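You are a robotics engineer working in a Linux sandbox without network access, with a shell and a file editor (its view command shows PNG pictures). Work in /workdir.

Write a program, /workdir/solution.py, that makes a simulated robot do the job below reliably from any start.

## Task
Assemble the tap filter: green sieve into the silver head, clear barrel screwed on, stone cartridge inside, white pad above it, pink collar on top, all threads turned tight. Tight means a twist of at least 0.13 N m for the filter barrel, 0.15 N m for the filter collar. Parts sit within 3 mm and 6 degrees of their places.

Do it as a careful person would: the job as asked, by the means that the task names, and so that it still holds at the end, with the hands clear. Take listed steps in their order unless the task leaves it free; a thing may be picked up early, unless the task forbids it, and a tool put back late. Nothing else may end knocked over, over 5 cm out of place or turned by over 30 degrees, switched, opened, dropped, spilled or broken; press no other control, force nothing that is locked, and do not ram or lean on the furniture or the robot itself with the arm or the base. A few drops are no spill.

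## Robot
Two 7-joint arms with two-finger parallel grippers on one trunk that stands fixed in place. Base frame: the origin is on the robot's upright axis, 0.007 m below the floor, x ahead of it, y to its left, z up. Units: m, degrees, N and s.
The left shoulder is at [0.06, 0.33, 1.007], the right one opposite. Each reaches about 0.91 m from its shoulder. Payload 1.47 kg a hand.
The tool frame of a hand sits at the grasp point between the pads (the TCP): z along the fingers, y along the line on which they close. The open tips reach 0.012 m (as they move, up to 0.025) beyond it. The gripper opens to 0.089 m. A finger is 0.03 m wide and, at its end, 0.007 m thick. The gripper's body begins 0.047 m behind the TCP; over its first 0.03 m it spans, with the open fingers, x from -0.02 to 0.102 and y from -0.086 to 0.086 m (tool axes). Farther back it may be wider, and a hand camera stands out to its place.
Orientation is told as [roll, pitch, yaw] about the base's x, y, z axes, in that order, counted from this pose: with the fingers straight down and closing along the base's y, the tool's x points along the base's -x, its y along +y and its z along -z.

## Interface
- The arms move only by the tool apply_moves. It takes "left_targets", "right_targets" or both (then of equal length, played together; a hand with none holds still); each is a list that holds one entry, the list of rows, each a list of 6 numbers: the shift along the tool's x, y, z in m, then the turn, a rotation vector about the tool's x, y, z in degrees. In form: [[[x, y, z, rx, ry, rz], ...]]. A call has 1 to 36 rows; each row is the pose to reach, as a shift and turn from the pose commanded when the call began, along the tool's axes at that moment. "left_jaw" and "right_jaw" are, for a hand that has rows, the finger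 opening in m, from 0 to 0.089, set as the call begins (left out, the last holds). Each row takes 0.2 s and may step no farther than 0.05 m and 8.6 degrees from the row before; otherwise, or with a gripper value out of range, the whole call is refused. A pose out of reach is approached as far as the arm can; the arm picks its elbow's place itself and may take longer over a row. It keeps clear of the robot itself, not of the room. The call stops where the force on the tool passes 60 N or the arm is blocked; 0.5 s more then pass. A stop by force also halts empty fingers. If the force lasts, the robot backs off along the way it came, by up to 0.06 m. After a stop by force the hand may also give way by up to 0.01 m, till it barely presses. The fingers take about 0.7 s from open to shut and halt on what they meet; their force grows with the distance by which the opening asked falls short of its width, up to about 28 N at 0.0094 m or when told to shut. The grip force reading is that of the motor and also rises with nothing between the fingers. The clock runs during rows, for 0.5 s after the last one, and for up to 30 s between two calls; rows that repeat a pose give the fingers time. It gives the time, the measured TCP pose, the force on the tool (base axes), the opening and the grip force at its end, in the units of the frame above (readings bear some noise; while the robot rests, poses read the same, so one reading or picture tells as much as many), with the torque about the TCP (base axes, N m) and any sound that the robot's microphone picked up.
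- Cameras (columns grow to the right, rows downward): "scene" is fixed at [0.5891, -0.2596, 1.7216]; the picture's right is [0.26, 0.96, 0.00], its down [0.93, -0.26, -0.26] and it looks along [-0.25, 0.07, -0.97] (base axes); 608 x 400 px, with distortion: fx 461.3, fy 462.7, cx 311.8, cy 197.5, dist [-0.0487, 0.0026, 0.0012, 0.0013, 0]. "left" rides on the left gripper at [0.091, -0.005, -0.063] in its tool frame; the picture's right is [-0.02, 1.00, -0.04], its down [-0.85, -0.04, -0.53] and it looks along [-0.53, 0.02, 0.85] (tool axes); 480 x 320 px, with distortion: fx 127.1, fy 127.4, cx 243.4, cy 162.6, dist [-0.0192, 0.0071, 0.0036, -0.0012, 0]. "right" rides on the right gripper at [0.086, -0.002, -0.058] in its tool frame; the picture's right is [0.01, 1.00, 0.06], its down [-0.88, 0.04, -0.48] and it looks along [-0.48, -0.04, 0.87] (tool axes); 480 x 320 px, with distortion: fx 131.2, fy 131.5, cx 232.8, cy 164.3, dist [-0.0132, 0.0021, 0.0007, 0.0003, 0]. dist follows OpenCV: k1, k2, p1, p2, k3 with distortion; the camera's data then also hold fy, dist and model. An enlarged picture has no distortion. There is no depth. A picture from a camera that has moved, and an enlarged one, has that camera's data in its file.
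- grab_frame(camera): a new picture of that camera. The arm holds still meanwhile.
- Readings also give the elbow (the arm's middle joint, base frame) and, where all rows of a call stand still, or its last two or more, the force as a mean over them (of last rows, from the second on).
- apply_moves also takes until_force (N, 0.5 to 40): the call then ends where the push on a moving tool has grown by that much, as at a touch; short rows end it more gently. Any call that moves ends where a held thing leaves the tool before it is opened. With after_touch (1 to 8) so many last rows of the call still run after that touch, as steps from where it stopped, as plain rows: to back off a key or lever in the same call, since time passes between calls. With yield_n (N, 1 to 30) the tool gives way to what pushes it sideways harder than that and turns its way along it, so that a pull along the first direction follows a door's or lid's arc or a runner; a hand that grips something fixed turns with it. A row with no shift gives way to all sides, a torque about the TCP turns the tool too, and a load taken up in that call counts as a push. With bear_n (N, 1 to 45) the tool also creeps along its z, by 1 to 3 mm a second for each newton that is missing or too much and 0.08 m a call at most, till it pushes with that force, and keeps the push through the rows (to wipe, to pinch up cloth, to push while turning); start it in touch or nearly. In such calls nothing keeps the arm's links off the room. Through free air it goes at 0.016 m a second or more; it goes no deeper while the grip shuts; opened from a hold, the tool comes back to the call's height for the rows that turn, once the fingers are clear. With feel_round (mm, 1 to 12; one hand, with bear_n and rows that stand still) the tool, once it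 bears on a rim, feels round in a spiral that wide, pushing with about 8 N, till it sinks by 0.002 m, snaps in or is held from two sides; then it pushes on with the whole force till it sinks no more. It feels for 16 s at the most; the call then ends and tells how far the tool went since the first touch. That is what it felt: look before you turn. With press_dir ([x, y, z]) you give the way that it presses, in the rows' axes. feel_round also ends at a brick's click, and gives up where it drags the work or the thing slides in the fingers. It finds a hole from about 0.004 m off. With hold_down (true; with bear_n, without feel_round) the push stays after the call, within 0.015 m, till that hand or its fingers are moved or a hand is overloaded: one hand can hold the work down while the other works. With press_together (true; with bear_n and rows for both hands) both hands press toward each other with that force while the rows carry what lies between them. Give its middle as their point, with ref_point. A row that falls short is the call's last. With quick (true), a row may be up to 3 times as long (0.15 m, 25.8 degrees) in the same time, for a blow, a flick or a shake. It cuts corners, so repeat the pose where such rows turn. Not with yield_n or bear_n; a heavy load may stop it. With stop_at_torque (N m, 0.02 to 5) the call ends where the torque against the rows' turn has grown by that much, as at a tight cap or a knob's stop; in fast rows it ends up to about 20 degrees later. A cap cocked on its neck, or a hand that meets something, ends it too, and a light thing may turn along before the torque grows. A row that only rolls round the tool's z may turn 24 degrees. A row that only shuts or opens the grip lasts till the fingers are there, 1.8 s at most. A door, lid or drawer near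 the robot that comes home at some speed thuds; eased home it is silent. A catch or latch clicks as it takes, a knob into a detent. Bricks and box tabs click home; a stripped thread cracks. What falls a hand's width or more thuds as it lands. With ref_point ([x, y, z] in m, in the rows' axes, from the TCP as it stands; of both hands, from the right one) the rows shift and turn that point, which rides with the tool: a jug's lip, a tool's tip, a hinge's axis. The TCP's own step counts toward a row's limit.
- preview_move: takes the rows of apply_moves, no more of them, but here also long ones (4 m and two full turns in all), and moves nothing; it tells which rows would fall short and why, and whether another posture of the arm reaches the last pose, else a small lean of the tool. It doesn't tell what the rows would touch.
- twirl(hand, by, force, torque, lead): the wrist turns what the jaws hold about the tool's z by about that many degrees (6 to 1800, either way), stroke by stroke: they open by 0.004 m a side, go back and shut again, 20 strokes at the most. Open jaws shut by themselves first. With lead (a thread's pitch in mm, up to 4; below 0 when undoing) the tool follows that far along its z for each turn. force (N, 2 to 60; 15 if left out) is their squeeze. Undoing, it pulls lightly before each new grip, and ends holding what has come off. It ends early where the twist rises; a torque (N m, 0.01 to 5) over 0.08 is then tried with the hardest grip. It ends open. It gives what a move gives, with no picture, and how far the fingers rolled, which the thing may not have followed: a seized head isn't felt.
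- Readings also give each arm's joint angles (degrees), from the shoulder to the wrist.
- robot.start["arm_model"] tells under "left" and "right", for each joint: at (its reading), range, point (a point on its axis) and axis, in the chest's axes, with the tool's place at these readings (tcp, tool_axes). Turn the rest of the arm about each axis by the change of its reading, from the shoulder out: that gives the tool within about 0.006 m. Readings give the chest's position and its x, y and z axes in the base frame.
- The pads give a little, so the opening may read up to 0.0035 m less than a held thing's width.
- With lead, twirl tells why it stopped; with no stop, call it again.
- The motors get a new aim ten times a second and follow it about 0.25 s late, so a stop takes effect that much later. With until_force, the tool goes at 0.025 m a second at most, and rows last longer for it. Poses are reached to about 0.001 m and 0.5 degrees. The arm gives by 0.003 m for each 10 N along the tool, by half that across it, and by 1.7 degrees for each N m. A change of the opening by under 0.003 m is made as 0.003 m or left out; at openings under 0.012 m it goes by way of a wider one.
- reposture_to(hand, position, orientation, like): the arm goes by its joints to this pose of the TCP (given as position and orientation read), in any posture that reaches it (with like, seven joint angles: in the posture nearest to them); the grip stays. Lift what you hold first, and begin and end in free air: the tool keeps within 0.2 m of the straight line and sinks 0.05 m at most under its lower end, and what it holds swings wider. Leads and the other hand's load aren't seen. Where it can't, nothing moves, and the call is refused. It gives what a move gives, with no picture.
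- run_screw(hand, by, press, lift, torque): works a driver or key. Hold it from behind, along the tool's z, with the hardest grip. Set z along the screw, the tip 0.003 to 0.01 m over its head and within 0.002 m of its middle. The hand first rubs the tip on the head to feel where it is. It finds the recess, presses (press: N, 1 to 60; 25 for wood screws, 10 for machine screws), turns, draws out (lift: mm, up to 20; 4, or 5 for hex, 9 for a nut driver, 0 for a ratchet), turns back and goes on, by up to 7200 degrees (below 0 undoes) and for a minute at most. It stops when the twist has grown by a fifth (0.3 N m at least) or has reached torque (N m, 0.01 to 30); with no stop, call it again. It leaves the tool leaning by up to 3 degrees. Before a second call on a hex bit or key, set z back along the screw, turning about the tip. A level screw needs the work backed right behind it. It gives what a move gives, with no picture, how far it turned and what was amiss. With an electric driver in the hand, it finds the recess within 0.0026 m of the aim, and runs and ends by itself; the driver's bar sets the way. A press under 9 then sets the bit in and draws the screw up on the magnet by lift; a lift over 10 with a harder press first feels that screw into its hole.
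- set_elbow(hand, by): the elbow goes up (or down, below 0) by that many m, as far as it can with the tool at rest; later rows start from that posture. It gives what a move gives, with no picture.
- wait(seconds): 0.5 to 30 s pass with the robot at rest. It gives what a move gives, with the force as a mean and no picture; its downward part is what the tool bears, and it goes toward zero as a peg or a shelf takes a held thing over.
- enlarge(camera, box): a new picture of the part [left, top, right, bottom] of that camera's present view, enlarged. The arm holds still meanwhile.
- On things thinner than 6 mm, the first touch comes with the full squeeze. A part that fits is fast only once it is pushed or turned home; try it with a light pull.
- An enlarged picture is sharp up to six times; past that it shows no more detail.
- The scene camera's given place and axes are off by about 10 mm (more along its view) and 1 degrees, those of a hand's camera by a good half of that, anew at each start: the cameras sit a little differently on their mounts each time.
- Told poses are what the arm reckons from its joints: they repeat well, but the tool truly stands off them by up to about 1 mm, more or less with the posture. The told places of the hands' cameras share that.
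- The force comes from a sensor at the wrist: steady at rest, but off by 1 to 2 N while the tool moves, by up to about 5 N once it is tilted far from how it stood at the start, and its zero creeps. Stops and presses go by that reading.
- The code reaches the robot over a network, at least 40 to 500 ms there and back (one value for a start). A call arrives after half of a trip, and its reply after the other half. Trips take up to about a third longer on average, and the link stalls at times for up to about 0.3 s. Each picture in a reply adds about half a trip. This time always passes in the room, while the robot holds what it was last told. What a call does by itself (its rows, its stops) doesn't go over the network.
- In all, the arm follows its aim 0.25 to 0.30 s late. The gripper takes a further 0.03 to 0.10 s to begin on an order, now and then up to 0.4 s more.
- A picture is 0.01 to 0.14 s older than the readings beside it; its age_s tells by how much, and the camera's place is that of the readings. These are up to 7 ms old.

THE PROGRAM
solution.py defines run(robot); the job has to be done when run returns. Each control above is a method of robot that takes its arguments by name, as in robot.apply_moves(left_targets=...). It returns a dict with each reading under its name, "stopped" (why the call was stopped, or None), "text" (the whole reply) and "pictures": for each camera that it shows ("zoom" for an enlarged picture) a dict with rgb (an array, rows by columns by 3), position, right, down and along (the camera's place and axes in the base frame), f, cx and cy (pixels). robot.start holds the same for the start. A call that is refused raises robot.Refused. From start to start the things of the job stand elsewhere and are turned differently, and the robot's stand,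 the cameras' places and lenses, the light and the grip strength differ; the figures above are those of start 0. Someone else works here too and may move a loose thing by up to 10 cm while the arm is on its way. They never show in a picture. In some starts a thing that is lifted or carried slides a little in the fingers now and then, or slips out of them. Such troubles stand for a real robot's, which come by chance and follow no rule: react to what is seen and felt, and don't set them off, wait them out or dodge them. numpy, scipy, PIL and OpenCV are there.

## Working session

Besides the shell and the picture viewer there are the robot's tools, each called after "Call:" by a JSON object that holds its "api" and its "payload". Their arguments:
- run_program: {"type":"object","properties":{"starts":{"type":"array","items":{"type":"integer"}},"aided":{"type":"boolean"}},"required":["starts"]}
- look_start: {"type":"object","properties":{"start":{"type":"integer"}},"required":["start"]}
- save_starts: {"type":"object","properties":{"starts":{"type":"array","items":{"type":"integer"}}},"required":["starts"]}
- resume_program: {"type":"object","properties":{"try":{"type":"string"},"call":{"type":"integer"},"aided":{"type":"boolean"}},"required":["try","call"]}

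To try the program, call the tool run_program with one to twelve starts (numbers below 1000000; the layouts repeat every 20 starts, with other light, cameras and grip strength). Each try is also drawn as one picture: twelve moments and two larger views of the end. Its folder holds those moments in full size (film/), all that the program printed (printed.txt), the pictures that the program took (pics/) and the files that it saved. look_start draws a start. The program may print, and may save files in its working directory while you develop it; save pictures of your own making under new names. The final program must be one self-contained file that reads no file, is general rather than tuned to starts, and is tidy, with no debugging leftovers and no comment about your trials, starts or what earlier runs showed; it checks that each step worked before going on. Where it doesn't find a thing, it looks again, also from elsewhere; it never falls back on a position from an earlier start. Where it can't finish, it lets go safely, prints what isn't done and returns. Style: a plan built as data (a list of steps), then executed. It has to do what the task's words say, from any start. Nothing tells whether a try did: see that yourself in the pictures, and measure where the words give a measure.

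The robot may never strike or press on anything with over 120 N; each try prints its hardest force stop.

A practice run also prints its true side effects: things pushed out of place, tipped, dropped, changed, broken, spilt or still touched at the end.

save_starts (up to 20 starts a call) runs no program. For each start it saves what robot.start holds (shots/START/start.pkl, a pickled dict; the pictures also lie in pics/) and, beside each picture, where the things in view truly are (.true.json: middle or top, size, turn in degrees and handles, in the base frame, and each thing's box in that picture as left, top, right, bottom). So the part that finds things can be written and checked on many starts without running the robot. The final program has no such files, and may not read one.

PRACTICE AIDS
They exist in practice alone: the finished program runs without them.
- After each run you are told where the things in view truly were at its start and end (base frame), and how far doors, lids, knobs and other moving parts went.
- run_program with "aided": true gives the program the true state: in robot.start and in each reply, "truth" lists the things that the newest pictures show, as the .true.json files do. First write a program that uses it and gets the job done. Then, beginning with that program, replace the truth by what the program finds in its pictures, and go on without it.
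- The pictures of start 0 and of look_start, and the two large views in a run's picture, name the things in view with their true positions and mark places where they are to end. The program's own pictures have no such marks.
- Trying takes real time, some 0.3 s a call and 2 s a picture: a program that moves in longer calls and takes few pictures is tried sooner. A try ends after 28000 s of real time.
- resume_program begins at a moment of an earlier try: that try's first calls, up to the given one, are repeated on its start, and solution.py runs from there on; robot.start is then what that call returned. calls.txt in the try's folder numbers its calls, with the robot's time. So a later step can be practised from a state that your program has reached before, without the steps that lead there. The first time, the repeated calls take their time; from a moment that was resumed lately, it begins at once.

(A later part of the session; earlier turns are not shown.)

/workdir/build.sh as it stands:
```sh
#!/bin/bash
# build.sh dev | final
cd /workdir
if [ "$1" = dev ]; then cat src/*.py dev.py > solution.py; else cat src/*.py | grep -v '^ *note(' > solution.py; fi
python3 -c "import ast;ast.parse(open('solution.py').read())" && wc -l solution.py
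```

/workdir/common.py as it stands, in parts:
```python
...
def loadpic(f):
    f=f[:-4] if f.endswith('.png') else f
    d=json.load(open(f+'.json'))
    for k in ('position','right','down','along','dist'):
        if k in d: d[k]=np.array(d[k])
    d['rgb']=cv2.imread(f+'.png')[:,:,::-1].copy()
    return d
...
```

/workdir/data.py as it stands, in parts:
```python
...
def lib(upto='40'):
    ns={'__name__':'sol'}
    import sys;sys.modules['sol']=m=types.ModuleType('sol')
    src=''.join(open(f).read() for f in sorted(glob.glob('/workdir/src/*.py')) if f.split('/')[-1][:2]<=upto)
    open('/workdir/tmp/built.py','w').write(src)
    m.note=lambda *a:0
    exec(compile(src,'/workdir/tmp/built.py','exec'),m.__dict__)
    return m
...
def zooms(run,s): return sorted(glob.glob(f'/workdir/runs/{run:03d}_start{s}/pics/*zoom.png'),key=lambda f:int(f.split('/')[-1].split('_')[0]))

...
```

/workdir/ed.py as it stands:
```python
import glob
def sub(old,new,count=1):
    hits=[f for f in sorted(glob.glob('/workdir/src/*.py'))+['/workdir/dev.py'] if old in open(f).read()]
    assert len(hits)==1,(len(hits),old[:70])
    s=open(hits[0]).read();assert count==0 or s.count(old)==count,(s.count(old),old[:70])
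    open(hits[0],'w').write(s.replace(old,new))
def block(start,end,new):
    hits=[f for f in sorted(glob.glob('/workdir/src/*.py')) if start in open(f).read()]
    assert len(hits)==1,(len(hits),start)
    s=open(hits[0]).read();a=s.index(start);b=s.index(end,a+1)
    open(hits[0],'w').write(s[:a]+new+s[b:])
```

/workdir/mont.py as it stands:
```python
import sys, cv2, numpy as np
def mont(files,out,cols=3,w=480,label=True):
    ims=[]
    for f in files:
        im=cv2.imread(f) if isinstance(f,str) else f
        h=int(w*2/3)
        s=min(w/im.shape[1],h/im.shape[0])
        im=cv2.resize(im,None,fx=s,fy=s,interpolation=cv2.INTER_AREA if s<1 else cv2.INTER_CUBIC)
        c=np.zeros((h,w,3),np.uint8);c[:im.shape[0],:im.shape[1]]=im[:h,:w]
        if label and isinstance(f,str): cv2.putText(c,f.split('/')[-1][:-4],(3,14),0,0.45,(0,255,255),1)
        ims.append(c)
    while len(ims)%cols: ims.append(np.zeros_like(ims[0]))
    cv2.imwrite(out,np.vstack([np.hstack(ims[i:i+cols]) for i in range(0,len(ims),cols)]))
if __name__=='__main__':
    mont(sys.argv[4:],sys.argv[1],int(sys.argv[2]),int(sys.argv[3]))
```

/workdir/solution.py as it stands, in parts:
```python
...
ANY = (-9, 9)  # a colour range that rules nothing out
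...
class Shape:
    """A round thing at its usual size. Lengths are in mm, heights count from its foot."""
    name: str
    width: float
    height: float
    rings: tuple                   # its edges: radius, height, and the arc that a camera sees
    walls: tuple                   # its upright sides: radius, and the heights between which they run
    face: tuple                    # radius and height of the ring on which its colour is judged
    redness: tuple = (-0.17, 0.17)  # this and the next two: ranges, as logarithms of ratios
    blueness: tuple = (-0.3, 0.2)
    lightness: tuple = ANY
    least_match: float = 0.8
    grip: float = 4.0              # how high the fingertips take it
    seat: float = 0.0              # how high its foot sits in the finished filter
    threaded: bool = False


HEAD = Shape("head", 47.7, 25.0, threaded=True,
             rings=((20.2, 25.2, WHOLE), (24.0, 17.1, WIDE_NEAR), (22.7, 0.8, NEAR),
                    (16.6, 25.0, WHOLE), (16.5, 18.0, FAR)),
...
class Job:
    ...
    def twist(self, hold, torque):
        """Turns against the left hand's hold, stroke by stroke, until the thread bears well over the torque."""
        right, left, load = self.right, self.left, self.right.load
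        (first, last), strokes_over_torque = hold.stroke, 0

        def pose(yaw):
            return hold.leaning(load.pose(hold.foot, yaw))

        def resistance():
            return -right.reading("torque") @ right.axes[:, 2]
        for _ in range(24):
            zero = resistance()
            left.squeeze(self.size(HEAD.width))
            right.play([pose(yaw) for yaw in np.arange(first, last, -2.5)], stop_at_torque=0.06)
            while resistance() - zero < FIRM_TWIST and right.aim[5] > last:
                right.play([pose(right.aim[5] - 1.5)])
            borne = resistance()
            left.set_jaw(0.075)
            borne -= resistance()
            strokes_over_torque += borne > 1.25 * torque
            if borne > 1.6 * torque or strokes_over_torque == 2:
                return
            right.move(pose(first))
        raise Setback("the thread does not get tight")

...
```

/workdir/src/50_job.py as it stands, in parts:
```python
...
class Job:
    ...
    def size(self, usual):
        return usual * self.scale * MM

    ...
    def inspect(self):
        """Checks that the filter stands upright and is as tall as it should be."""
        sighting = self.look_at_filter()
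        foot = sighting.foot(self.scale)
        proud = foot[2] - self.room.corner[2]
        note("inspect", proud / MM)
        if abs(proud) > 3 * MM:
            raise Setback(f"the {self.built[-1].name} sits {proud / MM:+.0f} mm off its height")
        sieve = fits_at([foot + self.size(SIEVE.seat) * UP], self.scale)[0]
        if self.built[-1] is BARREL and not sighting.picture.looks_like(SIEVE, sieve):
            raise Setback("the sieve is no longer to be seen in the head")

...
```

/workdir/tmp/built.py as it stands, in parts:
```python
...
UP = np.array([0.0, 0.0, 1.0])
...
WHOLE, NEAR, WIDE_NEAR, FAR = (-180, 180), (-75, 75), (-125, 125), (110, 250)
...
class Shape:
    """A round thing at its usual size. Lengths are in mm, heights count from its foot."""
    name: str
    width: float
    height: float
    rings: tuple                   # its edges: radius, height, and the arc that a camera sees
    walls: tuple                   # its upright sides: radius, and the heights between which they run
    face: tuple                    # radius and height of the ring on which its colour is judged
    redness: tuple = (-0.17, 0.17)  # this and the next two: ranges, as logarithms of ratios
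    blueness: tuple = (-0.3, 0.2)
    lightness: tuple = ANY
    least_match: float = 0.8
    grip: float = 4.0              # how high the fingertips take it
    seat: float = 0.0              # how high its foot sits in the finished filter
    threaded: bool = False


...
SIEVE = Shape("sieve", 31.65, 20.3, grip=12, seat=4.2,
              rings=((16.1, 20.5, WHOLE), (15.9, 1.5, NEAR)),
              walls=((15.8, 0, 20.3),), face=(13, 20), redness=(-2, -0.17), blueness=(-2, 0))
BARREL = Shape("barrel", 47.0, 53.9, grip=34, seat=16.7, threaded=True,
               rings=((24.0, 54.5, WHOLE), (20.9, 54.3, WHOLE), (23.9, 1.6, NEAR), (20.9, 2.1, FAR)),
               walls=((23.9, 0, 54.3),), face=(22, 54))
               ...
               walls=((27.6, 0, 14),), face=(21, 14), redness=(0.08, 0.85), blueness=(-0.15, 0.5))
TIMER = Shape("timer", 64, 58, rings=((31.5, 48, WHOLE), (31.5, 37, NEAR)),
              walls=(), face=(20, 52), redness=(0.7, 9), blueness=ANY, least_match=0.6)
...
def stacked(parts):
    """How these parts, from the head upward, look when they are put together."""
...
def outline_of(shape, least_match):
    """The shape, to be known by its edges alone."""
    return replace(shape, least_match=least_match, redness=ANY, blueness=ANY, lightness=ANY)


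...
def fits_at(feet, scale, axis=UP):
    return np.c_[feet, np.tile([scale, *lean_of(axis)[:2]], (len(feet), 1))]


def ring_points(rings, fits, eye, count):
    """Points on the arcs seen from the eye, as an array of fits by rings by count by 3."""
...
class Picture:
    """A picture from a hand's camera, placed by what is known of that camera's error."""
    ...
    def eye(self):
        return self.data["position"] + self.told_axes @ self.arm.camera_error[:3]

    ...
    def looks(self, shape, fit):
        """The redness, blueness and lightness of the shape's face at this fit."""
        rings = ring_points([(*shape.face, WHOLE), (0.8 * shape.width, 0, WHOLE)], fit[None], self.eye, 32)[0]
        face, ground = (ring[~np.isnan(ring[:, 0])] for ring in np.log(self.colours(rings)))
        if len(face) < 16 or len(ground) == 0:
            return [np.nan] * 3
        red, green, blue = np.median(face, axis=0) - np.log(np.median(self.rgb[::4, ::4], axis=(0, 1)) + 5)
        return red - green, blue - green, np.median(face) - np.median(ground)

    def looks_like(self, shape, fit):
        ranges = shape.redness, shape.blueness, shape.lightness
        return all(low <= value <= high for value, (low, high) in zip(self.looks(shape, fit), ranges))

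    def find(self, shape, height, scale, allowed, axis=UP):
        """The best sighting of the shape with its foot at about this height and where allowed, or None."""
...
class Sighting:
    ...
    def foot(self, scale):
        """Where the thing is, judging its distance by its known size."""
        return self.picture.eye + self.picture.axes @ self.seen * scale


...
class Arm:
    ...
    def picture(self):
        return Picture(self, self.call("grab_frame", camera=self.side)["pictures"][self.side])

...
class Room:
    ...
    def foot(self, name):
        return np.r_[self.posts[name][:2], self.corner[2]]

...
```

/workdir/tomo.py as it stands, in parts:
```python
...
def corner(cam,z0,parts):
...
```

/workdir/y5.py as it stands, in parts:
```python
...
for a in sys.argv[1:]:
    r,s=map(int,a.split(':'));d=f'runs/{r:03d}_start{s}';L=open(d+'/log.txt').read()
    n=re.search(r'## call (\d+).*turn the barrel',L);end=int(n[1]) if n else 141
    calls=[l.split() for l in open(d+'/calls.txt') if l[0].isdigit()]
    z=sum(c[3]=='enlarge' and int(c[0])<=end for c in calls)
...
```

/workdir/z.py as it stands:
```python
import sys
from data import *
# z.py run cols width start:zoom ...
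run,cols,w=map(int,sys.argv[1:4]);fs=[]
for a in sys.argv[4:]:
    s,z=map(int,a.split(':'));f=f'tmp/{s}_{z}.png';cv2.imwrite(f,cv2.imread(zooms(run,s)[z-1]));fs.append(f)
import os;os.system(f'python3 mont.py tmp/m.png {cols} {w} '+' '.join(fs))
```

View /workdir/runs/049_start121/film.png

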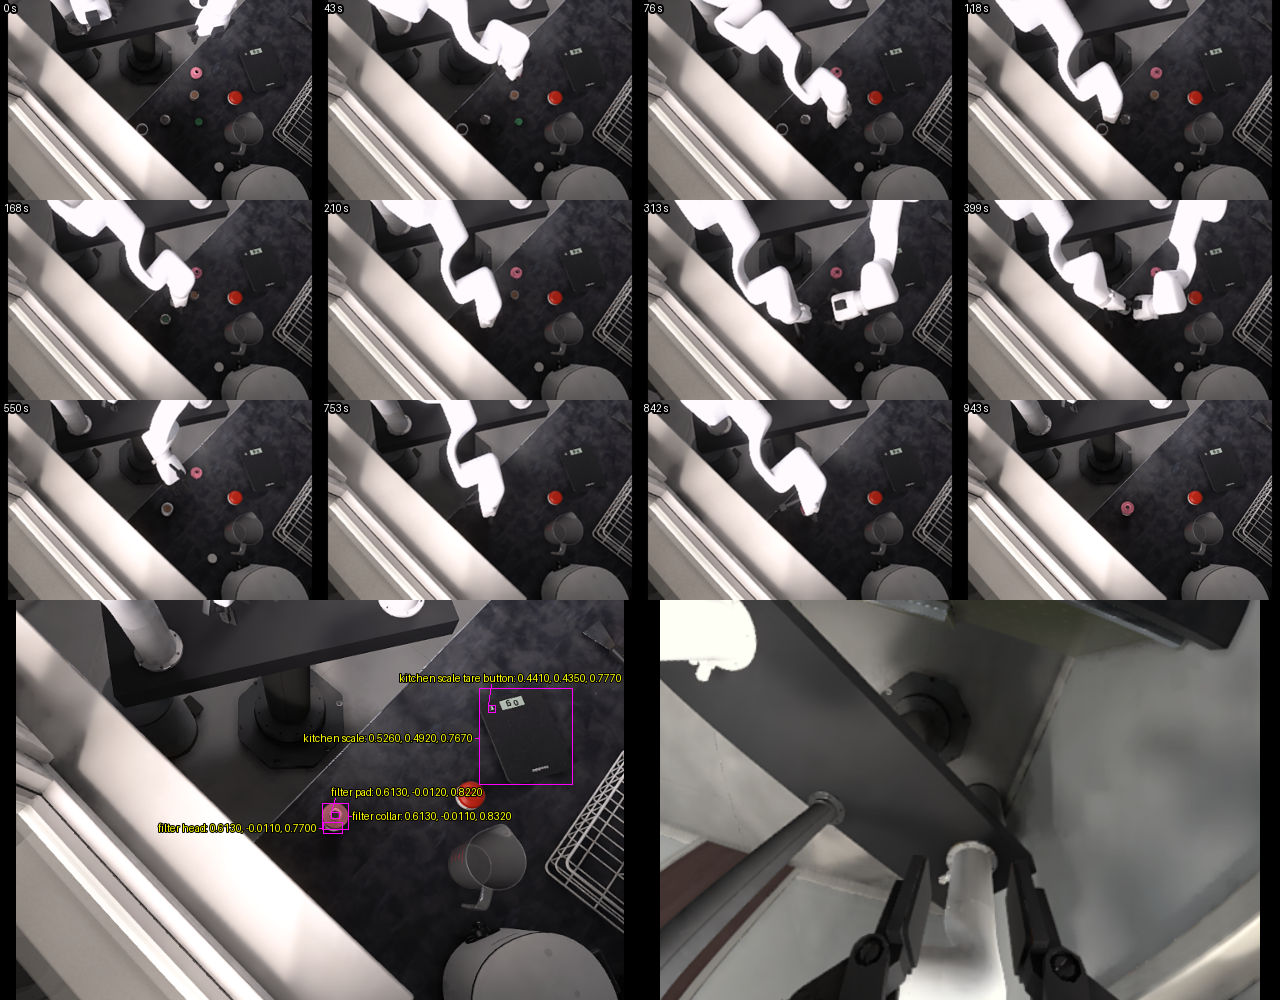

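```bash
cd /workdir && python3 z.py 49 3 420 121:57 121:64 121:80 121:82 121:83 121:90; cat data.py
```

```text
import glob,json,numpy as np,cv2,types
from common import loadpic
from mont import mont
def lib(upto='40'):
    ns={'__name__':'sol'}
    import sys;sys.modules['sol']=m=types.ModuleType('sol')
    src=''.join(open(f).read() for f in sorted(glob.glob('/workdir/src/*.py')) if f.split('/')[-1][:2]<=upto)
    open('/workdir/tmp/built.py','w').write(src)
    m.note=lambda *a:0
    exec(compile(src,'/workdir/tmp/built.py','exec'),m.__dict__)
    return m
STARTS=[40,41,42,44,45,46,47,48,49,51,52,53]
ROOMS=json.load(open('/workdir/rooms.json'))
def run022(S,s):
    d=f'/workdir/runs/022_start{s}'
    fs=[f for f in sorted(glob.glob(d+'/pics/*.png')) if '/000_' not in f and 'scene' not in f]
    meta=json.load(open(d+'/meta.json'));T=json.load(open(d+'/truth0.json'))
    assert len(fs)==len(meta)
    arm=types.SimpleNamespace(camera_error=np.zeros(6))
    out=[]
    for f,m in zip(fs,meta):
        p=S.Picture(arm,loadpic(f));p.tag=m['tag'];p.truth={k:np.array(v) for k,v in m['truth'].items()};p.file=f;p.tool=np.array(m['pos']);p.tool_axes=np.array(m['axes'])
        out.append(p)
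    return arm,out,T

def draw(S,p,items,crop=True,z=2):
    im=cv2.resize(p.rgb[:,:,::-1].copy(),None,fx=z,fy=z,interpolation=cv2.INTER_CUBIC)
    for rings,f,txt in items:
        px=p.project(S.ring_points(rings,np.array(f,float)[None],p.eye,24)).reshape(-1,2)
        for x,y in px: cv2.circle(im,(int((x+.5)*z),int((y+.5)*z)),1,(0,255,255),-1)
        cv2.putText(im,txt,(int(px[:,0].min()*z),int(px[:,1].max()*z)+18),0,0.6,(0,255,255),2)
    return im
def room_of(S,s,z0):
    th,u0,v0=ROOMS[str(s%20)][:3];th=np.degrees(th)
    return S.Room(u0*S.level(th)+v0*S.level(th+90)+z0*S.UP,th)

def zooms(run,s): return sorted(glob.glob(f'/workdir/runs/{run:03d}_start{s}/pics/*zoom.png'),key=lambda f:int(f.split('/')[-1].split('_')[0]))

def job_of(S,f):
    import pickle
    d=pickle.load(open(f,'rb'))
    robot=types.SimpleNamespace(start=d['start'])
    j=S.Job(robot);j.left.readings.update(d['readings'])
    j.room=S.Room(None,None);vars(j.room).update(d['room']);j.scale=d['scale']
    by={p.name:p for p in S.PARTS};j.built=[by[n] for n in d['built']]
    for s,v in d['arms'].items():
        a=getattr(j,s);vars(a).update(v)
        if a.load: a.load=S.Load(**dict(a.load,shape=j.stack if a.load['shape']=='head' else by[a.load['shape']]))
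    return j
```

View /workdir/tmp/m.png

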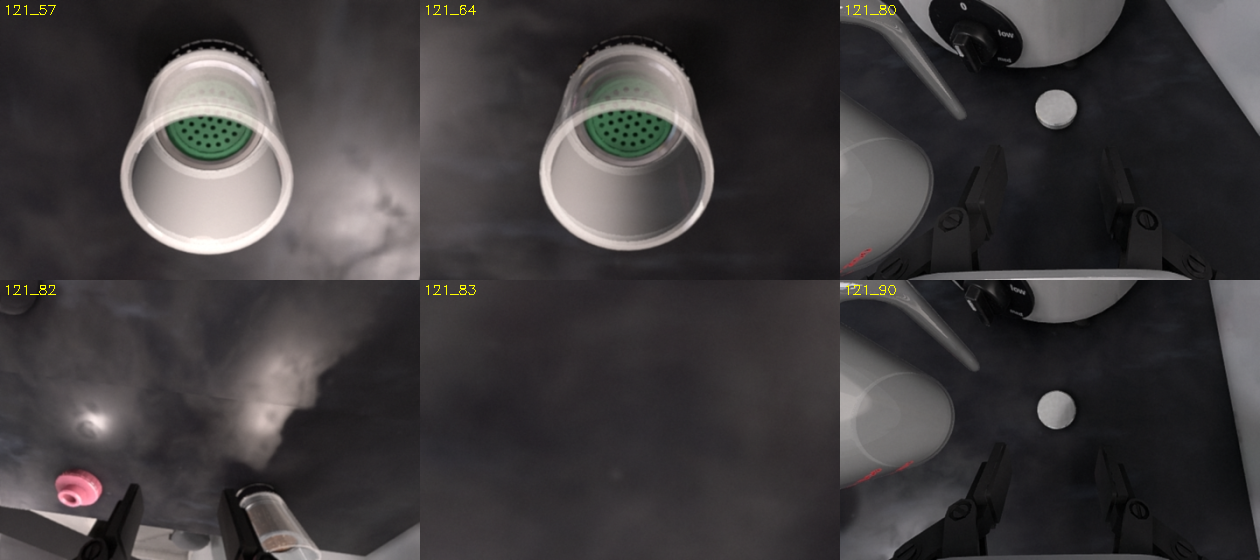

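```bash
cd /workdir && python3 - <<'E'
from ed import *
import re
sub('''    face: tuple                    # radius and height of the ring on which its colour is judged
    redness: tuple = (-0.17, 0.17)  # this and the next two: ranges, as logarithms of ratios
''','''    face: tuple                    # radius and height of the ring on which its colour is judged
    face_arc: tuple = WHOLE
    redness: tuple = (-0.17, 0.17)  # this and the next two: ranges, as logarithms of ratios
''')
sub('''        rings = ring_points([(*shape.face, WHOLE), (0.8 * shape.width, 0, WHOLE)], fit[None], self.eye, 32)[0]
''','''        rings = ring_points([(*shape.face, shape.face_arc), (0.8 * shape.width, 0, WHOLE)], fit[None], self.eye, 32)[0]
''')
sub('''TIMER = Shape(''','''SIEVE_IN_BARREL = replace(SIEVE, face=(11, SIEVE.seat + SIEVE.height), face_arc=FAR)  # the wall veils its near side
TIMER = Shape(''')
sub('''        foot = sighting.foot(self.scale)
        proud = foot[2] - self.room.corner[2]
''','''        proud = sighting.foot(self.scale)[2] - self.room.corner[2]
''')
sub('''        sieve = fits_at([foot + self.size(SIEVE.seat) * UP], self.scale)[0]
        if self.built[-1] is BARREL and not sighting.picture.looks_like(SIEVE, sieve):
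''','''        if self.built[-1] is BARREL and not sighting.picture.looks_like(SIEVE_IN_BARREL, sighting.fit):
''')
E
cat > y6.py <<'E'
from data import *
import re
S=lib('50');np.set_printoptions(precision=2,suppress=True)
items=[]
for d in sorted(glob.glob('runs/04[134]_start*')):
    m=re.search(r"## call (\d+) .*check the barrel's seat",open(d+'/log.txt').read())
    if not m: continue
    calls=[l.split() for l in open(d+'/calls.txt')]
    z=sum(c[3]=='enlarge' for c in calls[:int(m[1])])
    items.append((int(d[5:8]),int(d.split('start')[1]),z))
items+=[(49,121,56),(49,121,63)]
shape=S.stacked([S.HEAD,S.SIEVE,S.BARREL])
for r,s,z in items:
    arm=types.SimpleNamespace(camera_error=np.zeros(6),calibrated=False)
    p=S.Picture(arm,loadpic(zooms(r,s)[z]))
    h=p.eye[2]-0.058-0.06-0.0685
    g=p.find(S.outline_of(shape,.3),h,.97,lambda q:np.ones(len(q),bool))
    if g: print(r,s,'%.2f'%g.score,np.array(p.looks(S.replace(S.SIEVE,face=(13,24.2)),g.fit))[:2],np.array(p.looks(S.SIEVE_IN_BARREL,g.fit))[:2])
    else: print(r,s,None)
E
python3 y6.py
```

```text
41 100 1.23 [-0.51 -0.36] [-0.64 -0.4 ]
41 101 1.08 [-0.4  -0.26] [-0.59 -0.38]
41 109 1.18 [-0.42 -0.37] [-0.69 -0.49]
41 117 1.15 [-0.38 -0.36] [-0.58 -0.4 ]
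41 90 1.08 [-0.5  -0.35] [-0.59 -0.41]
41 91 0.89 [-0.41 -0.27] [-0.34 -0.27]
41 92 0.93 [-0.45 -0.25] [-0.53 -0.27]
41 94 1.19 [-0.48 -0.35] [-0.8  -0.51]
41 95 1.19 [-0.35 -0.2 ] [-0.59 -0.32]
41 96 1.17 [-0.59 -0.31] [-0.65 -0.34]
43 92 0.93 [-0.39 -0.25] [-0.47 -0.26]
43 96 1.16 [-0.45 -0.28] [-0.58 -0.31]
43 98 1.09 [-0.48 -0.29] [-0.6  -0.37]
43 99 1.03 [-0.47 -0.28] [-0.48 -0.29]
44 102 1.15 [-0.34 -0.21] [-0.51 -0.3 ]
44 103 1.01 [-0.5  -0.33] [-0.56 -0.37]
44 104 0.92 [-0.46 -0.24] [-0.53 -0.31]
44 106 1.02 [-0.38 -0.19] [-0.39 -0.22]
44 107 0.82 [-0.31 -0.27] [-0.42 -0.35]
44 108 0.96 [-0.58 -0.36] [-0.57 -0.37]
44 113 1.11 [-0.53 -0.36] [-0.53 -0.39]
44 116 1.12 [-0.53 -0.33] [-0.52 -0.29]
44 118 1.16 [-0.46 -0.29] [-0.5  -0.31]
44 119 1.10 [-0.49 -0.28] [-0.58 -0.32]
44 120 1.22 [-0.44 -0.32] [-0.58 -0.39]
49 121 1.16 [-0.17 -0.16] [-0.46 -0.3 ]
49 121 1.23 [-0.39 -0.29] [-0.61 -0.41]
```

```bash
cd /workdir && python3 - <<'E'
from ed import *
block('''    name: str
    width: float''','''HEAD = Shape(''','''    name: str
    width: float
    height: float
    rings: tuple                    # its edges: radius, height, and the arc that a camera sees
    walls: tuple                    # its upright sides: radius, and the heights between which they run
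    face: tuple                     # radius and height of the ring on which its colour is judged
    face_arc: tuple = WHOLE
    redness: tuple = (-0.17, 0.17)  # this and the next two: ranges, as logarithms of ratios
    blueness: tuple = (-0.3, 0.2)
    lightness: tuple = ANY
    least_match: float = 0.8
    grip: float = 4.0               # how high the fingertips take it
    seat: float = 0.0               # how high its foot sits in the finished filter
    threaded: bool = False


''')
sub('''            if borne > 1.6 * torque or strokes_over_torque == 2:
                return
''','''            if borne > 1.6 * torque or strokes_over_torque == 2:
                print(f"The {self.built[-1].name} is turned to {borne:.2f} N m.")
                return
''')
E
./build.sh dev >/dev/null && timeout 500 python3 mock.py 0 20 | tail -3; ./build.sh final && awk 'length > 120' solution.py && cp solution.py tmp/final_051.py
```

```text
failed 0 of 20
1575 solution.py
```

Call:
{"api": "run_program", "payload": {"starts": [132,133,134,135,136,137,138,139,140,141,142,143]}}

```text
start 132: the program ran to its end; ended at 597 s after 328 calls; force stops 0; side effects: none; picture: runs/051_start132/film.png
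truly, at the start (base frame, m): filter head middle [0.574, -0.226, 0.759], turned 112.0 degrees; filter sieve middle [0.407, -0.504, 0.756], turned 52.0 degrees; stone cartridge middle [0.561, -0.349, 0.763], turned 154.0 degrees; filter pad middle [0.492, -0.544, 0.752], turned -24.0 degrees; filter barrel middle [0.444, -0.424, 0.773], turned -114.0 degrees; filter collar middle [0.469, -0.347, 0.759], turned -129.0 degrees; measuring jug middle [0.684, -0.476, 0.819], turned -129.0 degrees; kitchen scale tare button middle [0.708, -0.133, 0.766], slid to -0.0 (shut 0.0, open 0.002); dial middle [0.749, -0.265, 0.794], turned to 0.0 degrees (shut 0.0, open 355.0); kitchen scale middle [0.777, -0.057, 0.756], turned -75.0 degrees; kitchen timer middle [0.749, -0.265, 0.764], turned -152.0 degrees; top drawer middle [0.583, -0.001, 0.616], slid to 0.0648 (shut 0.0, open 0.38)
truly, at the end (base frame, m): filter head middle [0.573, -0.227, 0.759], turned -125.0 degrees; filter sieve middle [0.573, -0.227, 0.76], turned 172.0 degrees; stone cartridge middle [0.573, -0.228, 0.786], turned 53.0 degrees; filter pad middle [0.573, -0.228, 0.808], turned -130.0 degrees; filter barrel middle [0.573, -0.227, 0.789], turned -61.0 degrees; filter collar middle [0.573, -0.227, 0.818], turned 66.0 degrees
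truly, parts that move: kitchen scale tare button slides from 0 (shut) to 2 (open) mm: -0 at the start, -0 to -0 on the way, -0 at the end; dial turns from 0 (shut) to 355 (open) degrees: 0 at the start, 0 to 0 on the way, 0 at the end; top drawer slides from 0 (shut) to 380 (open) mm: 64.8 at the start, 64.8 to 64.8 on the way, 64.8 at the end; food cupboard door turns from 0 (shut) to 88 (open) degrees: 0 at the start, 0 to 0 on the way, 0 at the end; rice cooker heat dial turns from 210 (shut) to 0 (open) degrees: 210 at the start, 210 to 210 on the way, 210 at the end
The barrel is turned to 0.62 N m.
Setback while trying to screw the collar on: the collar is not to be seen where it should be
The collar is turned to 0.42 N m.
The tap filter is assembled.

start 133: the program ran to its end; ended at 1015 s after 498 calls; force stops 0; side effects: none; picture: runs/051_start133/film.png
truly, at the start (base frame, m): filter head middle [0.626, -0.178, 0.761], turned -54.0 degrees; filter sieve middle [0.668, -0.041, 0.759], turned -113.0 degrees; stone cartridge middle [0.669, 0.114, 0.765], turned 105.0 degrees; filter pad middle [0.823, -0.303, 0.754], turned 64.0 degrees; filter barrel middle [0.549, -0.017, 0.776], turned 89.0 degrees; filter collar middle [0.615, -0.332, 0.761], turned -121.0 degrees; kitchen scale tare button middle [0.649, 0.241, 0.767], slid to -0.0 (shut 0.0, open 0.002)
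truly, at the end (base frame, m): filter head middle [0.58, -0.112, 0.761], turned 29.0 degrees; filter sieve middle [0.58, -0.113, 0.763], turned -31.0 degrees; stone cartridge middle [0.58, -0.113, 0.791], turned 23.0 degrees; filter pad middle [0.58, -0.113, 0.814], turned -57.0 degrees; filter barrel middle [0.58, -0.112, 0.793], turned -60.0 degrees; filter collar middle [0.58, -0.112, 0.825], turned 139.0 degrees
truly, parts that move: kitchen scale tare button slides from 0 (shut) to 2 (open) mm: -0 at the start, -0 to -0 on the way, -0 at the end; dial turns from 0 (shut) to 355 (open) degrees: 0 at the start, 0 to 0 on the way, 0 at the end; top drawer slides from 0 (shut) to 380 (open) mm: 0 at the start, 0 to 0 on the way, 0 at the end; middle drawer slides from 0 (shut) to 380 (open) mm: 41.7 at the start, 41.7 to 41.7 on the way, 41.7 at the end; food cupboard door turns from 0 (shut) to 88 (open) degrees: 0 at the start, 0 to 0 on the way, 0 at the end; rice cooker heat dial turns from 210 (shut) to 0 (open) degrees: 210 at the start, 210 to 210 on the way, 210 at the end
Setback while trying to calibrate the right camera: the barrel is not to be seen where it should be
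The barrel is turned to 0.59 N m.
Setback while trying to screw the collar on: the head is not to be seen where it should be
The collar is turned to 0.61 N m.
The tap filter is assembled.

start 134: the program ran to its end; ended at 646 s after 400 calls; force stops 0; side effects: none; picture: runs/051_start134/film.png
truly, at the start (base frame, m): filter head middle [0.532, -0.293, 0.756], turned 167.0 degrees; filter sieve middle [0.609, -0.104, 0.754], turned 154.0 degrees; stone cartridge middle [0.47, -0.112, 0.76], turned -125.0 degrees; filter pad middle [0.464, -0.431, 0.749], turned 69.0 degrees; filter barrel middle [0.504, 0.009, 0.771], turned 133.0 degrees; filter collar middle [0.639, -0.258, 0.757], turned 141.0 degrees; dial middle [0.682, 0.021, 0.792], turned to 0.0 degrees (shut 0.0, open 355.0); kitchen scale tare button middle [0.639, 0.162, 0.763], slid to -0.0 (shut 0.0, open 0.002); kitchen timer middle [0.682, 0.021, 0.761], turned -126.0 degrees
truly, at the end (base frame, m): filter head middle [0.532, -0.284, 0.756], turned -101.0 degrees; filter sieve middle [0.532, -0.285, 0.758], turned -114.0 degrees; stone cartridge middle [0.532, -0.285, 0.785], turned -77.0 degrees; filter pad middle [0.532, -0.285, 0.807], turned 104.0 degrees; filter barrel middle [0.532, -0.284, 0.788], turned 153.0 degrees; filter collar middle [0.532, -0.284, 0.818], turned -89.0 degrees
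truly, parts that move: dial turns from 0 (shut) to 355 (open) degrees: 0 at the start, 0 to 0 on the way, 0 at the end; kitchen scale tare button slides from 0 (shut) to 2 (open) mm: -0 at the start, -0 to -0 on the way, -0 at the end; rice cooker heat dial turns from 210 (shut) to 0 (open) degrees: 210 at the start, 210 to 210 on the way, 210 at the end; food cupboard door turns from 0 (shut) to 88 (open) degrees: 0 at the start, 0 to 0 on the way, 0 at the end; top drawer slides from 0 (shut) to 380 (open) mm: 0 at the start, 0 to 0 on the way, 0 at the end; middle drawer slides from 0 (shut) to 380 (open) mm: 0 at the start, 0 to 0 on the way, 0 at the end
The barrel is turned to 0.48 N m.
The collar is turned to 0.40 N m.
The tap filter is assembled.

start 135: the program ran to its end; ended at 639 s after 407 calls; force stops 0; side effects: none; picture: runs/051_start135/film.png
truly, at the start (base frame, m): filter head middle [0.547, -0.367, 0.76], turned 152.0 degrees; filter sieve middle [0.551, 0.013, 0.758], turned -112.0 degrees; stone cartridge middle [0.562, -0.222, 0.764], turned -36.0 degrees; filter pad middle [0.635, -0.238, 0.753], turned -73.0 degrees; filter barrel middle [0.452, -0.377, 0.773], turned -11.0 degrees; filter collar middle [0.539, -0.144, 0.76], turned -146.0 degrees; kitchen scale tare button middle [0.646, 0.095, 0.767], slid to -0.0 (shut 0.0, open 0.002)
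truly, at the end (base frame, m): filter head middle [0.547, -0.367, 0.76], turned -43.0 degrees; filter sieve middle [0.547, -0.368, 0.762], turned -22.0 degrees; stone cartridge middle [0.547, -0.368, 0.787], turned 159.0 degrees; filter pad middle [0.548, -0.368, 0.807], turned 124.0 degrees; filter barrel middle [0.547, -0.367, 0.789], turned -125.0 degrees; filter collar middle [0.547, -0.367, 0.818], turned 102.0 degrees
truly, parts that move: kitchen scale tare button slides from 0 (shut) to 2 (open) mm: -0 at the start, -0 to -0 on the way, -0 at the end; dial turns from 0 (shut) to 355 (open) degrees: 0 at the start, 0 to 0 on the way, 0 at the end; top drawer slides from 0 (shut) to 380 (open) mm: 0 at the start, 0 to 0 on the way, 0 at the end; rice cooker heat dial turns from 210 (shut) to 0 (open) degrees: 210 at the start, 210 to 210 on the way, 210 at the end; middle drawer slides from 0 (shut) to 380 (open) mm: 0 at the start, 0 to 0 on the way, 0 at the end; food cupboard door turns from 0 (shut) to 88 (open) degrees: 0 at the start, 0 to 0 on the way, 0 at the end
The barrel is turned to 0.51 N m.
The collar is turned to 0.51 N m.
The tap filter is assembled.

start 136: the program ran to its end; ended at 691 s after 420 calls; force stops 0; side effects: none; picture: runs/051_start136/film.png
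truly, at the start (base frame, m): filter head middle [0.632, -0.051, 0.756], turned 129.0 degrees; filter sieve middle [0.7, -0.156, 0.754], turned -91.0 degrees; stone cartridge middle [0.721, -0.335, 0.76], turned -161.0 degrees; filter pad middle [0.674, -0.268, 0.749], turned -158.0 degrees; filter barrel middle [0.723, -0.042, 0.771], turned 50.0 degrees; filter collar middle [0.613, -0.217, 0.756], turned 89.0 degrees
truly, at the end (base frame, m): filter head middle [0.645, 0.028, 0.756], turned 88.0 degrees; filter sieve middle [0.645, 0.028, 0.758], turned -130.0 degrees; stone cartridge middle [0.645, 0.027, 0.786], turned -162.0 degrees; filter pad middle [0.644, 0.027, 0.808], turned -177.0 degrees; filter barrel middle [0.645, 0.028, 0.788], turned -18.0 degrees; filter collar middle [0.645, 0.028, 0.82], turned -46.0 degrees
truly, parts that move: kitchen scale tare button slides from 0 (shut) to 2 (open) mm: -0 at the start, -0 to -0 on the way, -0 at the end; dial turns from 0 (shut) to 355 (open) degrees: 0 at the start, 0 to 0 on the way, 0 at the end; top drawer slides from 0 (shut) to 380 (open) mm: 0 at the start, 0 to 0 on the way, 0 at the end; middle drawer slides from 0 (shut) to 380 (open) mm: 0 at the start, 0 to 0 on the way, 0 at the end; food cupboard door turns from 0 (shut) to 88 (open) degrees: 13.6 at the start, 13.6 to 13.6 on the way, 13.6 at the end; rice cooker heat dial turns from 210 (shut) to 0 (open) degrees: 210 at the start, 210 to 210 on the way, 210 at the end
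Setback while trying to screw the barrel on: the barrel has slid in the fingers
The barrel is turned to 0.50 N m.
The collar is turned to 0.35 N m.
The tap filter is assembled.

start 137: the program ran to its end; ended at 797 s after 433 calls; force stops 0; side effects: none; picture: runs/051_start137/film.png
truly, at the start (base frame, m): filter head middle [0.462, -0.378, 0.759], turned 81.0 degrees; filter sieve middle [0.544, -0.606, 0.757], turned 36.0 degrees; stone cartridge middle [0.479, -0.131, 0.763], turned 57.0 degrees; filter pad middle [0.727, -0.627, 0.752], turned -108.0 degrees; filter barrel middle [0.467, -0.527, 0.774], turned -3.0 degrees; filter collar middle [0.499, -0.246, 0.76], turned -117.0 degrees; measuring jug middle [0.676, -0.426, 0.819], turned -50.0 degrees; kitchen scale tare button middle [0.684, -0.041, 0.765], slid to -0.0 (shut 0.0, open 0.002)
truly, at the end (base frame, m): filter head middle [0.464, -0.378, 0.759], turned 34.0 degrees; filter sieve middle [0.463, -0.379, 0.761], turned -4.0 degrees; stone cartridge middle [0.463, -0.379, 0.788], turned -31.0 degrees; filter pad middle [0.463, -0.379, 0.811], turned -171.0 degrees; filter barrel middle [0.464, -0.378, 0.791], turned -140.0 degrees; filter collar middle [0.464, -0.378, 0.822], turned 38.0 degrees; measuring jug middle [0.676, -0.426, 0.819], turned -50.0 degrees
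truly, parts that move: kitchen scale tare button slides from 0 (shut) to 2 (open) mm: -0 at the start, -0 to -0 on the way, -0 at the end; dial turns from 0 (shut) to 355 (open) degrees: 0 at the start, 0 to 0 on the way, 0 at the end; top drawer slides from 0 (shut) to 380 (open) mm: 0 at the start, 0 to 0 on the way, 0 at the end; middle drawer slides from 0 (shut) to 380 (open) mm: 0 at the start, 0 to 0 on the way, 0 at the end; food cupboard door turns from 0 (shut) to 88 (open) degrees: 0 at the start, 0 to 0 on the way, 0 at the end; rice cooker heat dial turns from 210 (shut) to 0 (open) degrees: 210 at the start, 210 to 210 on the way, 210 at the end
The barrel is turned to 0.54 N m.
The collar is turned to 0.46 N m.
The tap filter is assembled.

start 138: the program ran to its end; ended at 678 s after 355 calls; force stops 0; side effects: none; picture: runs/051_start138/film.png
truly, at the start (base frame, m): filter head middle [0.688, -0.073, 0.77], turned -30.0 degrees; filter sieve middle [0.59, 0.136, 0.768], turned -119.0 degrees; stone cartridge middle [0.683, -0.237, 0.774], turned 58.0 degrees; filter pad middle [0.786, -0.198, 0.763], turned -70.0 degrees; filter barrel middle [0.585, -0.032, 0.785], turned -44.0 degrees; filter collar middle [0.647, -0.14, 0.771], turned 6.0 degrees; kitchen scale tare button middle [0.661, 0.29, 0.777], slid to -0.0 (shut 0.0, open 0.002); dial middle [0.807, 0.149, 0.806], turned to 0.0 degrees (shut 0.0, open 355.0); kitchen timer middle [0.807, 0.149, 0.775], turned -74.0 degrees; kitchen scale middle [0.734, 0.361, 0.767], turned -79.0 degrees; top drawer middle [0.575, 0.325, 0.628], slid to 0.0499 (shut 0.0, open 0.38)
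truly, at the end (base frame, m): filter head middle [0.671, -0.036, 0.77], turned 96.0 degrees; filter sieve middle [0.672, -0.036, 0.772], turned 28.0 degrees; stone cartridge middle [0.671, -0.037, 0.799], turned 131.0 degrees; filter pad middle [0.671, -0.037, 0.821], turned 7.0 degrees; filter barrel middle [0.671, -0.036, 0.801], turned 25.0 degrees; filter collar middle [0.671, -0.036, 0.831], turned 17.0 degrees
truly, parts that move: kitchen scale tare button slides from 0 (shut) to 2 (open) mm: -0 at the start, -0 to -0 on the way, -0 at the end; dial turns from 0 (shut) to 355 (open) degrees: 0 at the start, 0 to 0 on the way, 0 at the end; top drawer slides from 0 (shut) to 380 (open) mm: 49.9 at the start, 49.9 to 49.9 on the way, 49.9 at the end; rice cooker heat dial turns from 210 (shut) to 0 (open) degrees: 210 at the start, 210 to 210 on the way, 210 at the end; middle drawer slides from 0 (shut) to 380 (open) mm: 0 at the start, 0 to 0 on the way, 0 at the end; food cupboard door turns from 0 (shut) to 88 (open) degrees: 15.6 at the start, 15.6 to 15.6 on the way, 15.6 at the end
The barrel is turned to 0.46 N m.
The collar is turned to 0.40 N m.
The tap filter is assembled.

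start 139: the program ran to its end; ended at 884 s after 459 calls; force stops 0; side effects: none; picture: runs/051_start139/film.png
truly, at the start (base frame, m): filter head middle [0.55, -0.269, 0.763], turned 1.0 degrees; filter sieve middle [0.485, -0.369, 0.761], turned -173.0 degrees; stone cartridge middle [0.641, -0.421, 0.767], turned 49.0 degrees; filter pad middle [0.439, -0.342, 0.757], turned -97.0 degrees; filter barrel middle [0.629, -0.241, 0.778], turned -55.0 degrees; filter collar middle [0.463, -0.581, 0.764], turned -44.0 degrees; kitchen scale tare button middle [0.732, -0.038, 0.77], slid to -0.0 (shut 0.0, open 0.002); dial middle [0.723, -0.253, 0.799], turned to 0.0 degrees (shut 0.0, open 355.0)
truly, at the end (base frame, m): filter head middle [0.543, -0.301, 0.763], turned 66.0 degrees; filter sieve middle [0.543, -0.301, 0.765], turned -107.0 degrees; stone cartridge middle [0.542, -0.302, 0.792], turned -141.0 degrees; filter pad middle [0.542, -0.302, 0.814], turned 56.0 degrees; filter barrel middle [0.543, -0.301, 0.794], turned 71.0 degrees; filter collar middle [0.543, -0.301, 0.824], turned 142.0 degrees
truly, parts that move: kitchen scale tare button slides from 0 (shut) to 2 (open) mm: -0 at the start, -0 to -0 on the way, -0 at the end; dial turns from 0 (shut) to 355 (open) degrees: 0 at the start, 0 to 0 on the way, 0 at the end; food cupboard door turns from 0 (shut) to 88 (open) degrees: 0 at the start, 0 to 0 on the way, 0 at the end; rice cooker heat dial turns from 210 (shut) to 0 (open) degrees: 210 at the start, 210 to 210 on the way, 210 at the end; top drawer slides from 0 (shut) to 380 (open) mm: 0 at the start, 0 to 0 on the way, 0 at the end; middle drawer slides from 0 (shut) to 380 (open) mm: 0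 at the start, 0 to 0 on the way, 0 at the end
Setback while trying to turn the barrel tight: the head slipped out of the fingers
The barrel is turned to 0.48 N m.
The collar is turned to 0.34 N m.
The tap filter is assembled.

start 140: the program ran to its end; ended at 738 s after 465 calls; force stops 0; side effects: none; picture: runs/051_start140/film.png
truly, at the start (base frame, m): filter head middle [0.377, -0.393, 0.77], turned -4.0 degrees; filter sieve middle [0.29, -0.438, 0.767], turned 91.0 degrees; stone cartridge middle [0.485, -0.142, 0.774], turned 43.0 degrees; filter pad middle [0.598, -0.332, 0.763], turned 31.0 degrees; filter barrel middle [0.403, -0.054, 0.784], turned -112.0 degrees; filter collar middle [0.34, -0.301, 0.77], turned -56.0 degrees; dial middle [0.615, -0.03, 0.805], turned to 0.0 degrees (shut 0.0, open 355.0); kitchen scale tare button middle [0.542, 0.041, 0.776], slid to -0.0 (shut 0.0, open 0.002); kitchen timer middle [0.615, -0.03, 0.774], turned -76.0 degrees; measuring jug middle [0.629, -0.194, 0.83], turned -115.0 degrees; kitchen scale middle [0.572, 0.138, 0.766], turned -50.0 degrees; top drawer middle [0.456, 0.206, 0.627], slid to 0.0 (shut 0.0, open 0.38)
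truly, at the end (base frame, m): filter head middle [0.408, -0.23, 0.77], turned 25.0 degrees; stone cartridge middle [0.408, -0.231, 0.799], turned 153.0 degrees; filter pad middle [0.408, -0.231, 0.821], turned 150.0 degrees; filter barrel middle [0.408, -0.23, 0.801], turned 41.0 degrees; filter collar middle [0.408, -0.23, 0.832], turned -149.0 degrees; measuring jug middle [0.629, -0.194, 0.83], turned -115.0 degrees
truly, parts that move: dial turns from 0 (shut) to 355 (open) degrees: 0 at the start, 0 to 0 on the way, 0 at the end; kitchen scale tare button slides from 0 (shut) to 2 (open) mm: -0 at the start, -0 to -0 on the way, -0 at the end; top drawer slides from 0 (shut) to 380 (open) mm: 0 at the start, 0 to 0 on the way, 0 at the end; food cupboard door turns from 0 (shut) to 88 (open) degrees: 0 at the start, 0 to 0 on the way, 0 at the end; rice cooker heat dial turns from 210 (shut) to 0 (open) degrees: 210 at the start, 210 to 210 on the way, 210 at the end
The barrel is turned to 0.46 N m.
The collar is turned to 0.46 N m.
The tap filter is assembled.

start 141: the program ran to its end; ended at 881 s after 507 calls; force stops 0; side effects: none; picture: runs/051_start141/film.png
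truly, at the start (base frame, m): filter head middle [0.651, -0.027, 0.77], turned 16.0 degrees; filter sieve middle [0.699, 0.114, 0.768], turned 161.0 degrees; stone cartridge middle [0.578, 0.128, 0.774], turned -36.0 degrees; filter pad middle [0.909, 0.144, 0.763], turned -138.0 degrees; filter barrel middle [0.672, -0.137, 0.785], turned 105.0 degrees; filter collar middle [0.471, 0.174, 0.771], turned -17.0 degrees; dial middle [0.639, 0.298, 0.806], turned to 0.0 degrees (shut 0.0, open 355.0); kitchen scale tare button middle [0.441, 0.435, 0.777], slid to -0.0 (shut 0.0, open 0.002); kitchen timer middle [0.639, 0.298, 0.775], turned -60.0 degrees; kitchen scale middle [0.526, 0.492, 0.767], turned -89.0 degrees; measuring jug middle [0.8, 0.254, 0.83], turned -32.0 degrees
truly, at the end (base frame, m): filter head middle [0.572, 0.102, 0.77], turned 35.0 degrees; filter sieve middle [0.571, 0.101, 0.772], turned 171.0 degrees; stone cartridge middle [0.572, 0.101, 0.799], turned -113.0 degrees; filter pad middle [0.572, 0.101, 0.822], turned -137.0 degrees; filter barrel middle [0.572, 0.102, 0.802], turned 97.0 degrees; filter collar middle [0.572, 0.102, 0.832], turned -6.0 degrees; kitchen scale tare button middle [0.441, 0.435, 0.777], slid to -0.0 (shut 0.0, open 0.002); kitchen scale middle [0.526, 0.492, 0.767], turned -89.0 degrees
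truly, parts that move: dial turns from 0 (shut) to 355 (open) degrees: 0 at the start, 0 to 0 on the way, 0 at the end; kitchen scale tare button slides from 0 (shut) to 2 (open) mm: -0 at the start, -0 to -0 on the way, -0 at the end; food cupboard door turns from 0 (shut) to 88 (open) degrees: 0 at the start, 0 to 0 on the way, 0 at the end; rice cooker heat dial turns from 210 (shut) to 0 (open) degrees: 210 at the start, 210 to 210 on the way, 210 at the end; top drawer slides from 0 (shut) to 380 (open) mm: 0 at the start, 0 to 0 on the way, 0 at the end; middle drawer slides from 0 (shut) to 380 (open) mm: 0 at the start, 0 to 0 on the way, 0 at the end
The barrel is turned to 0.35 N m.
Setback while trying to put the cartridge into the barrel: the cartridge has slid in the fingers
Setback while trying to put the cartridge into the barrel: the cartridge slipped out of the fingers
The collar is turned to 0.37 N m.
The tap filter is assembled.

start 142: the program ran to its end; ended at 599 s after 331 calls; force stops 0; side effects: none; picture: runs/051_start142/film.png
truly, at the start (base frame, m): filter head middle [0.732, -0.25, 0.768], turned 110.0 degrees; filter sieve middle [0.703, -0.386, 0.766], turned -71.0 degrees; stone cartridge middle [0.683, -0.138, 0.772], turned 92.0 degrees; filter pad middle [0.606, -0.149, 0.762], turned -90.0 degrees; filter barrel middle [0.796, -0.095, 0.782], turned 78.0 degrees; filter collar middle [0.754, -0.181, 0.769], turned -51.0 degrees
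truly, at the end (base frame, m): filter head middle [0.676, -0.251, 0.768], turned 167.0 degrees; filter sieve middle [0.676, -0.251, 0.77], turned -21.0 degrees; stone cartridge middle [0.677, -0.252, 0.795], turned 59.0 degrees; filter pad middle [0.677, -0.252, 0.815], turned -115.0 degrees; filter barrel middle [0.676, -0.251, 0.797], turned -30.0 degrees; filter collar middle [0.676, -0.251, 0.825], turned 113.0 degrees
truly, parts that move: food cupboard door turns from 0 (shut) to 88 (open) degrees: 0 at the start, 0 to 0 on the way, 0 at the end; dial turns from 0 (shut) to 355 (open) degrees: 0 at the start, 0 to 0 on the way, 0 at the end; kitchen scale tare button slides from 0 (shut) to 2 (open) mm: -0 at the start, -0 to -0 on the way, -0 at the end; top drawer slides from 0 (shut) to 380 (open) mm: 51.2 at the start, 51.2 to 51.2 on the way, 51.2 at the end; middle drawer slides from 0 (shut) to 380 (open) mm: 72.6 at the start, 72.6 to 72.6 on the way, 72.6 at the end; rice cooker heat dial turns from 210 (shut) to 0 (open) degrees: 210 at the start, 210 to 210 on the way, 210 at the end
The barrel is turned to 0.33 N m.
The collar is turned to 0.42 N m.
The tap filter is assembled.

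start 143: the program ran to its end; ended at 636 s after 366 calls; force stops 0; side effects: none; picture: runs/051_start143/film.png
truly, at the start (base frame, m): filter head middle [0.553, 0.112, 0.769], turned 63.0 degrees; filter sieve middle [0.601, -0.261, 0.767], turned 49.0 degrees; stone cartridge middle [0.448, -0.351, 0.773], turned -84.0 degrees; filter pad middle [0.509, -0.083, 0.762], turned 91.0 degrees; filter barrel middle [0.413, -0.229, 0.784], turned 120.0 degrees; filter collar middle [0.479, -0.018, 0.77], turned 162.0 degrees; dial middle [0.655, -0.024, 0.805], turned to 0.0 degrees (shut 0.0, open 355.0); kitchen timer middle [0.655, -0.024, 0.774], turned -71.0 degrees; kitchen scale tare button middle [0.617, 0.254, 0.776], slid to -0.0 (shut 0.0, open 0.002); kitchen scale middle [0.715, 0.225, 0.766], turned -139.0 degrees; measuring jug middle [0.696, -0.159, 0.829], turned -39.0 degrees; top drawer middle [0.578, 0.215, 0.627], slid to 0.0 (shut 0.0, open 0.38)
truly, at the end (base frame, m): filter head middle [0.554, 0.113, 0.769], turned -141.0 degrees; filter sieve middle [0.554, 0.112, 0.771], turned -157.0 degrees; stone cartridge middle [0.554, 0.112, 0.798], turned -12.0 degrees; filter pad middle [0.555, 0.112, 0.82], turned 157.0 degrees; filter barrel middle [0.554, 0.113, 0.8], turned 89.0 degrees; filter collar middle [0.554, 0.113, 0.83], turned 33.0 degrees; measuring jug middle [0.696, -0.159, 0.829], turned -39.0 degrees
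truly, parts that move: dial turns from 0 (shut) to 355 (open) degrees: 0 at the start, 0 to 0 on the way, 0 at the end; kitchen scale tare button slides from 0 (shut) to 2 (open) mm: -0 at the start, -0 to -0 on the way, -0 at the end; top drawer slides from 0 (shut) to 380 (open) mm: 0 at the start, 0 to 0 on the way, 0 at the end; food cupboard door turns from 0 (shut) to 88 (open) degrees: 0 at the start, 0 to 0 on the way, 0 at the end; rice cooker heat dial turns from 210 (shut) to 0 (open) degrees: 210 at the start, 210 to 210 on the way, 210 at the end; middle drawer slides from 0 (shut) to 380 (open) mm: 68.3 at the start, 68.3 to 68.3 on the way, 68.3 at the end
The barrel is turned to 0.40 N m.
The collar is turned to 0.35 N m.
The tap filter is assembled.
```

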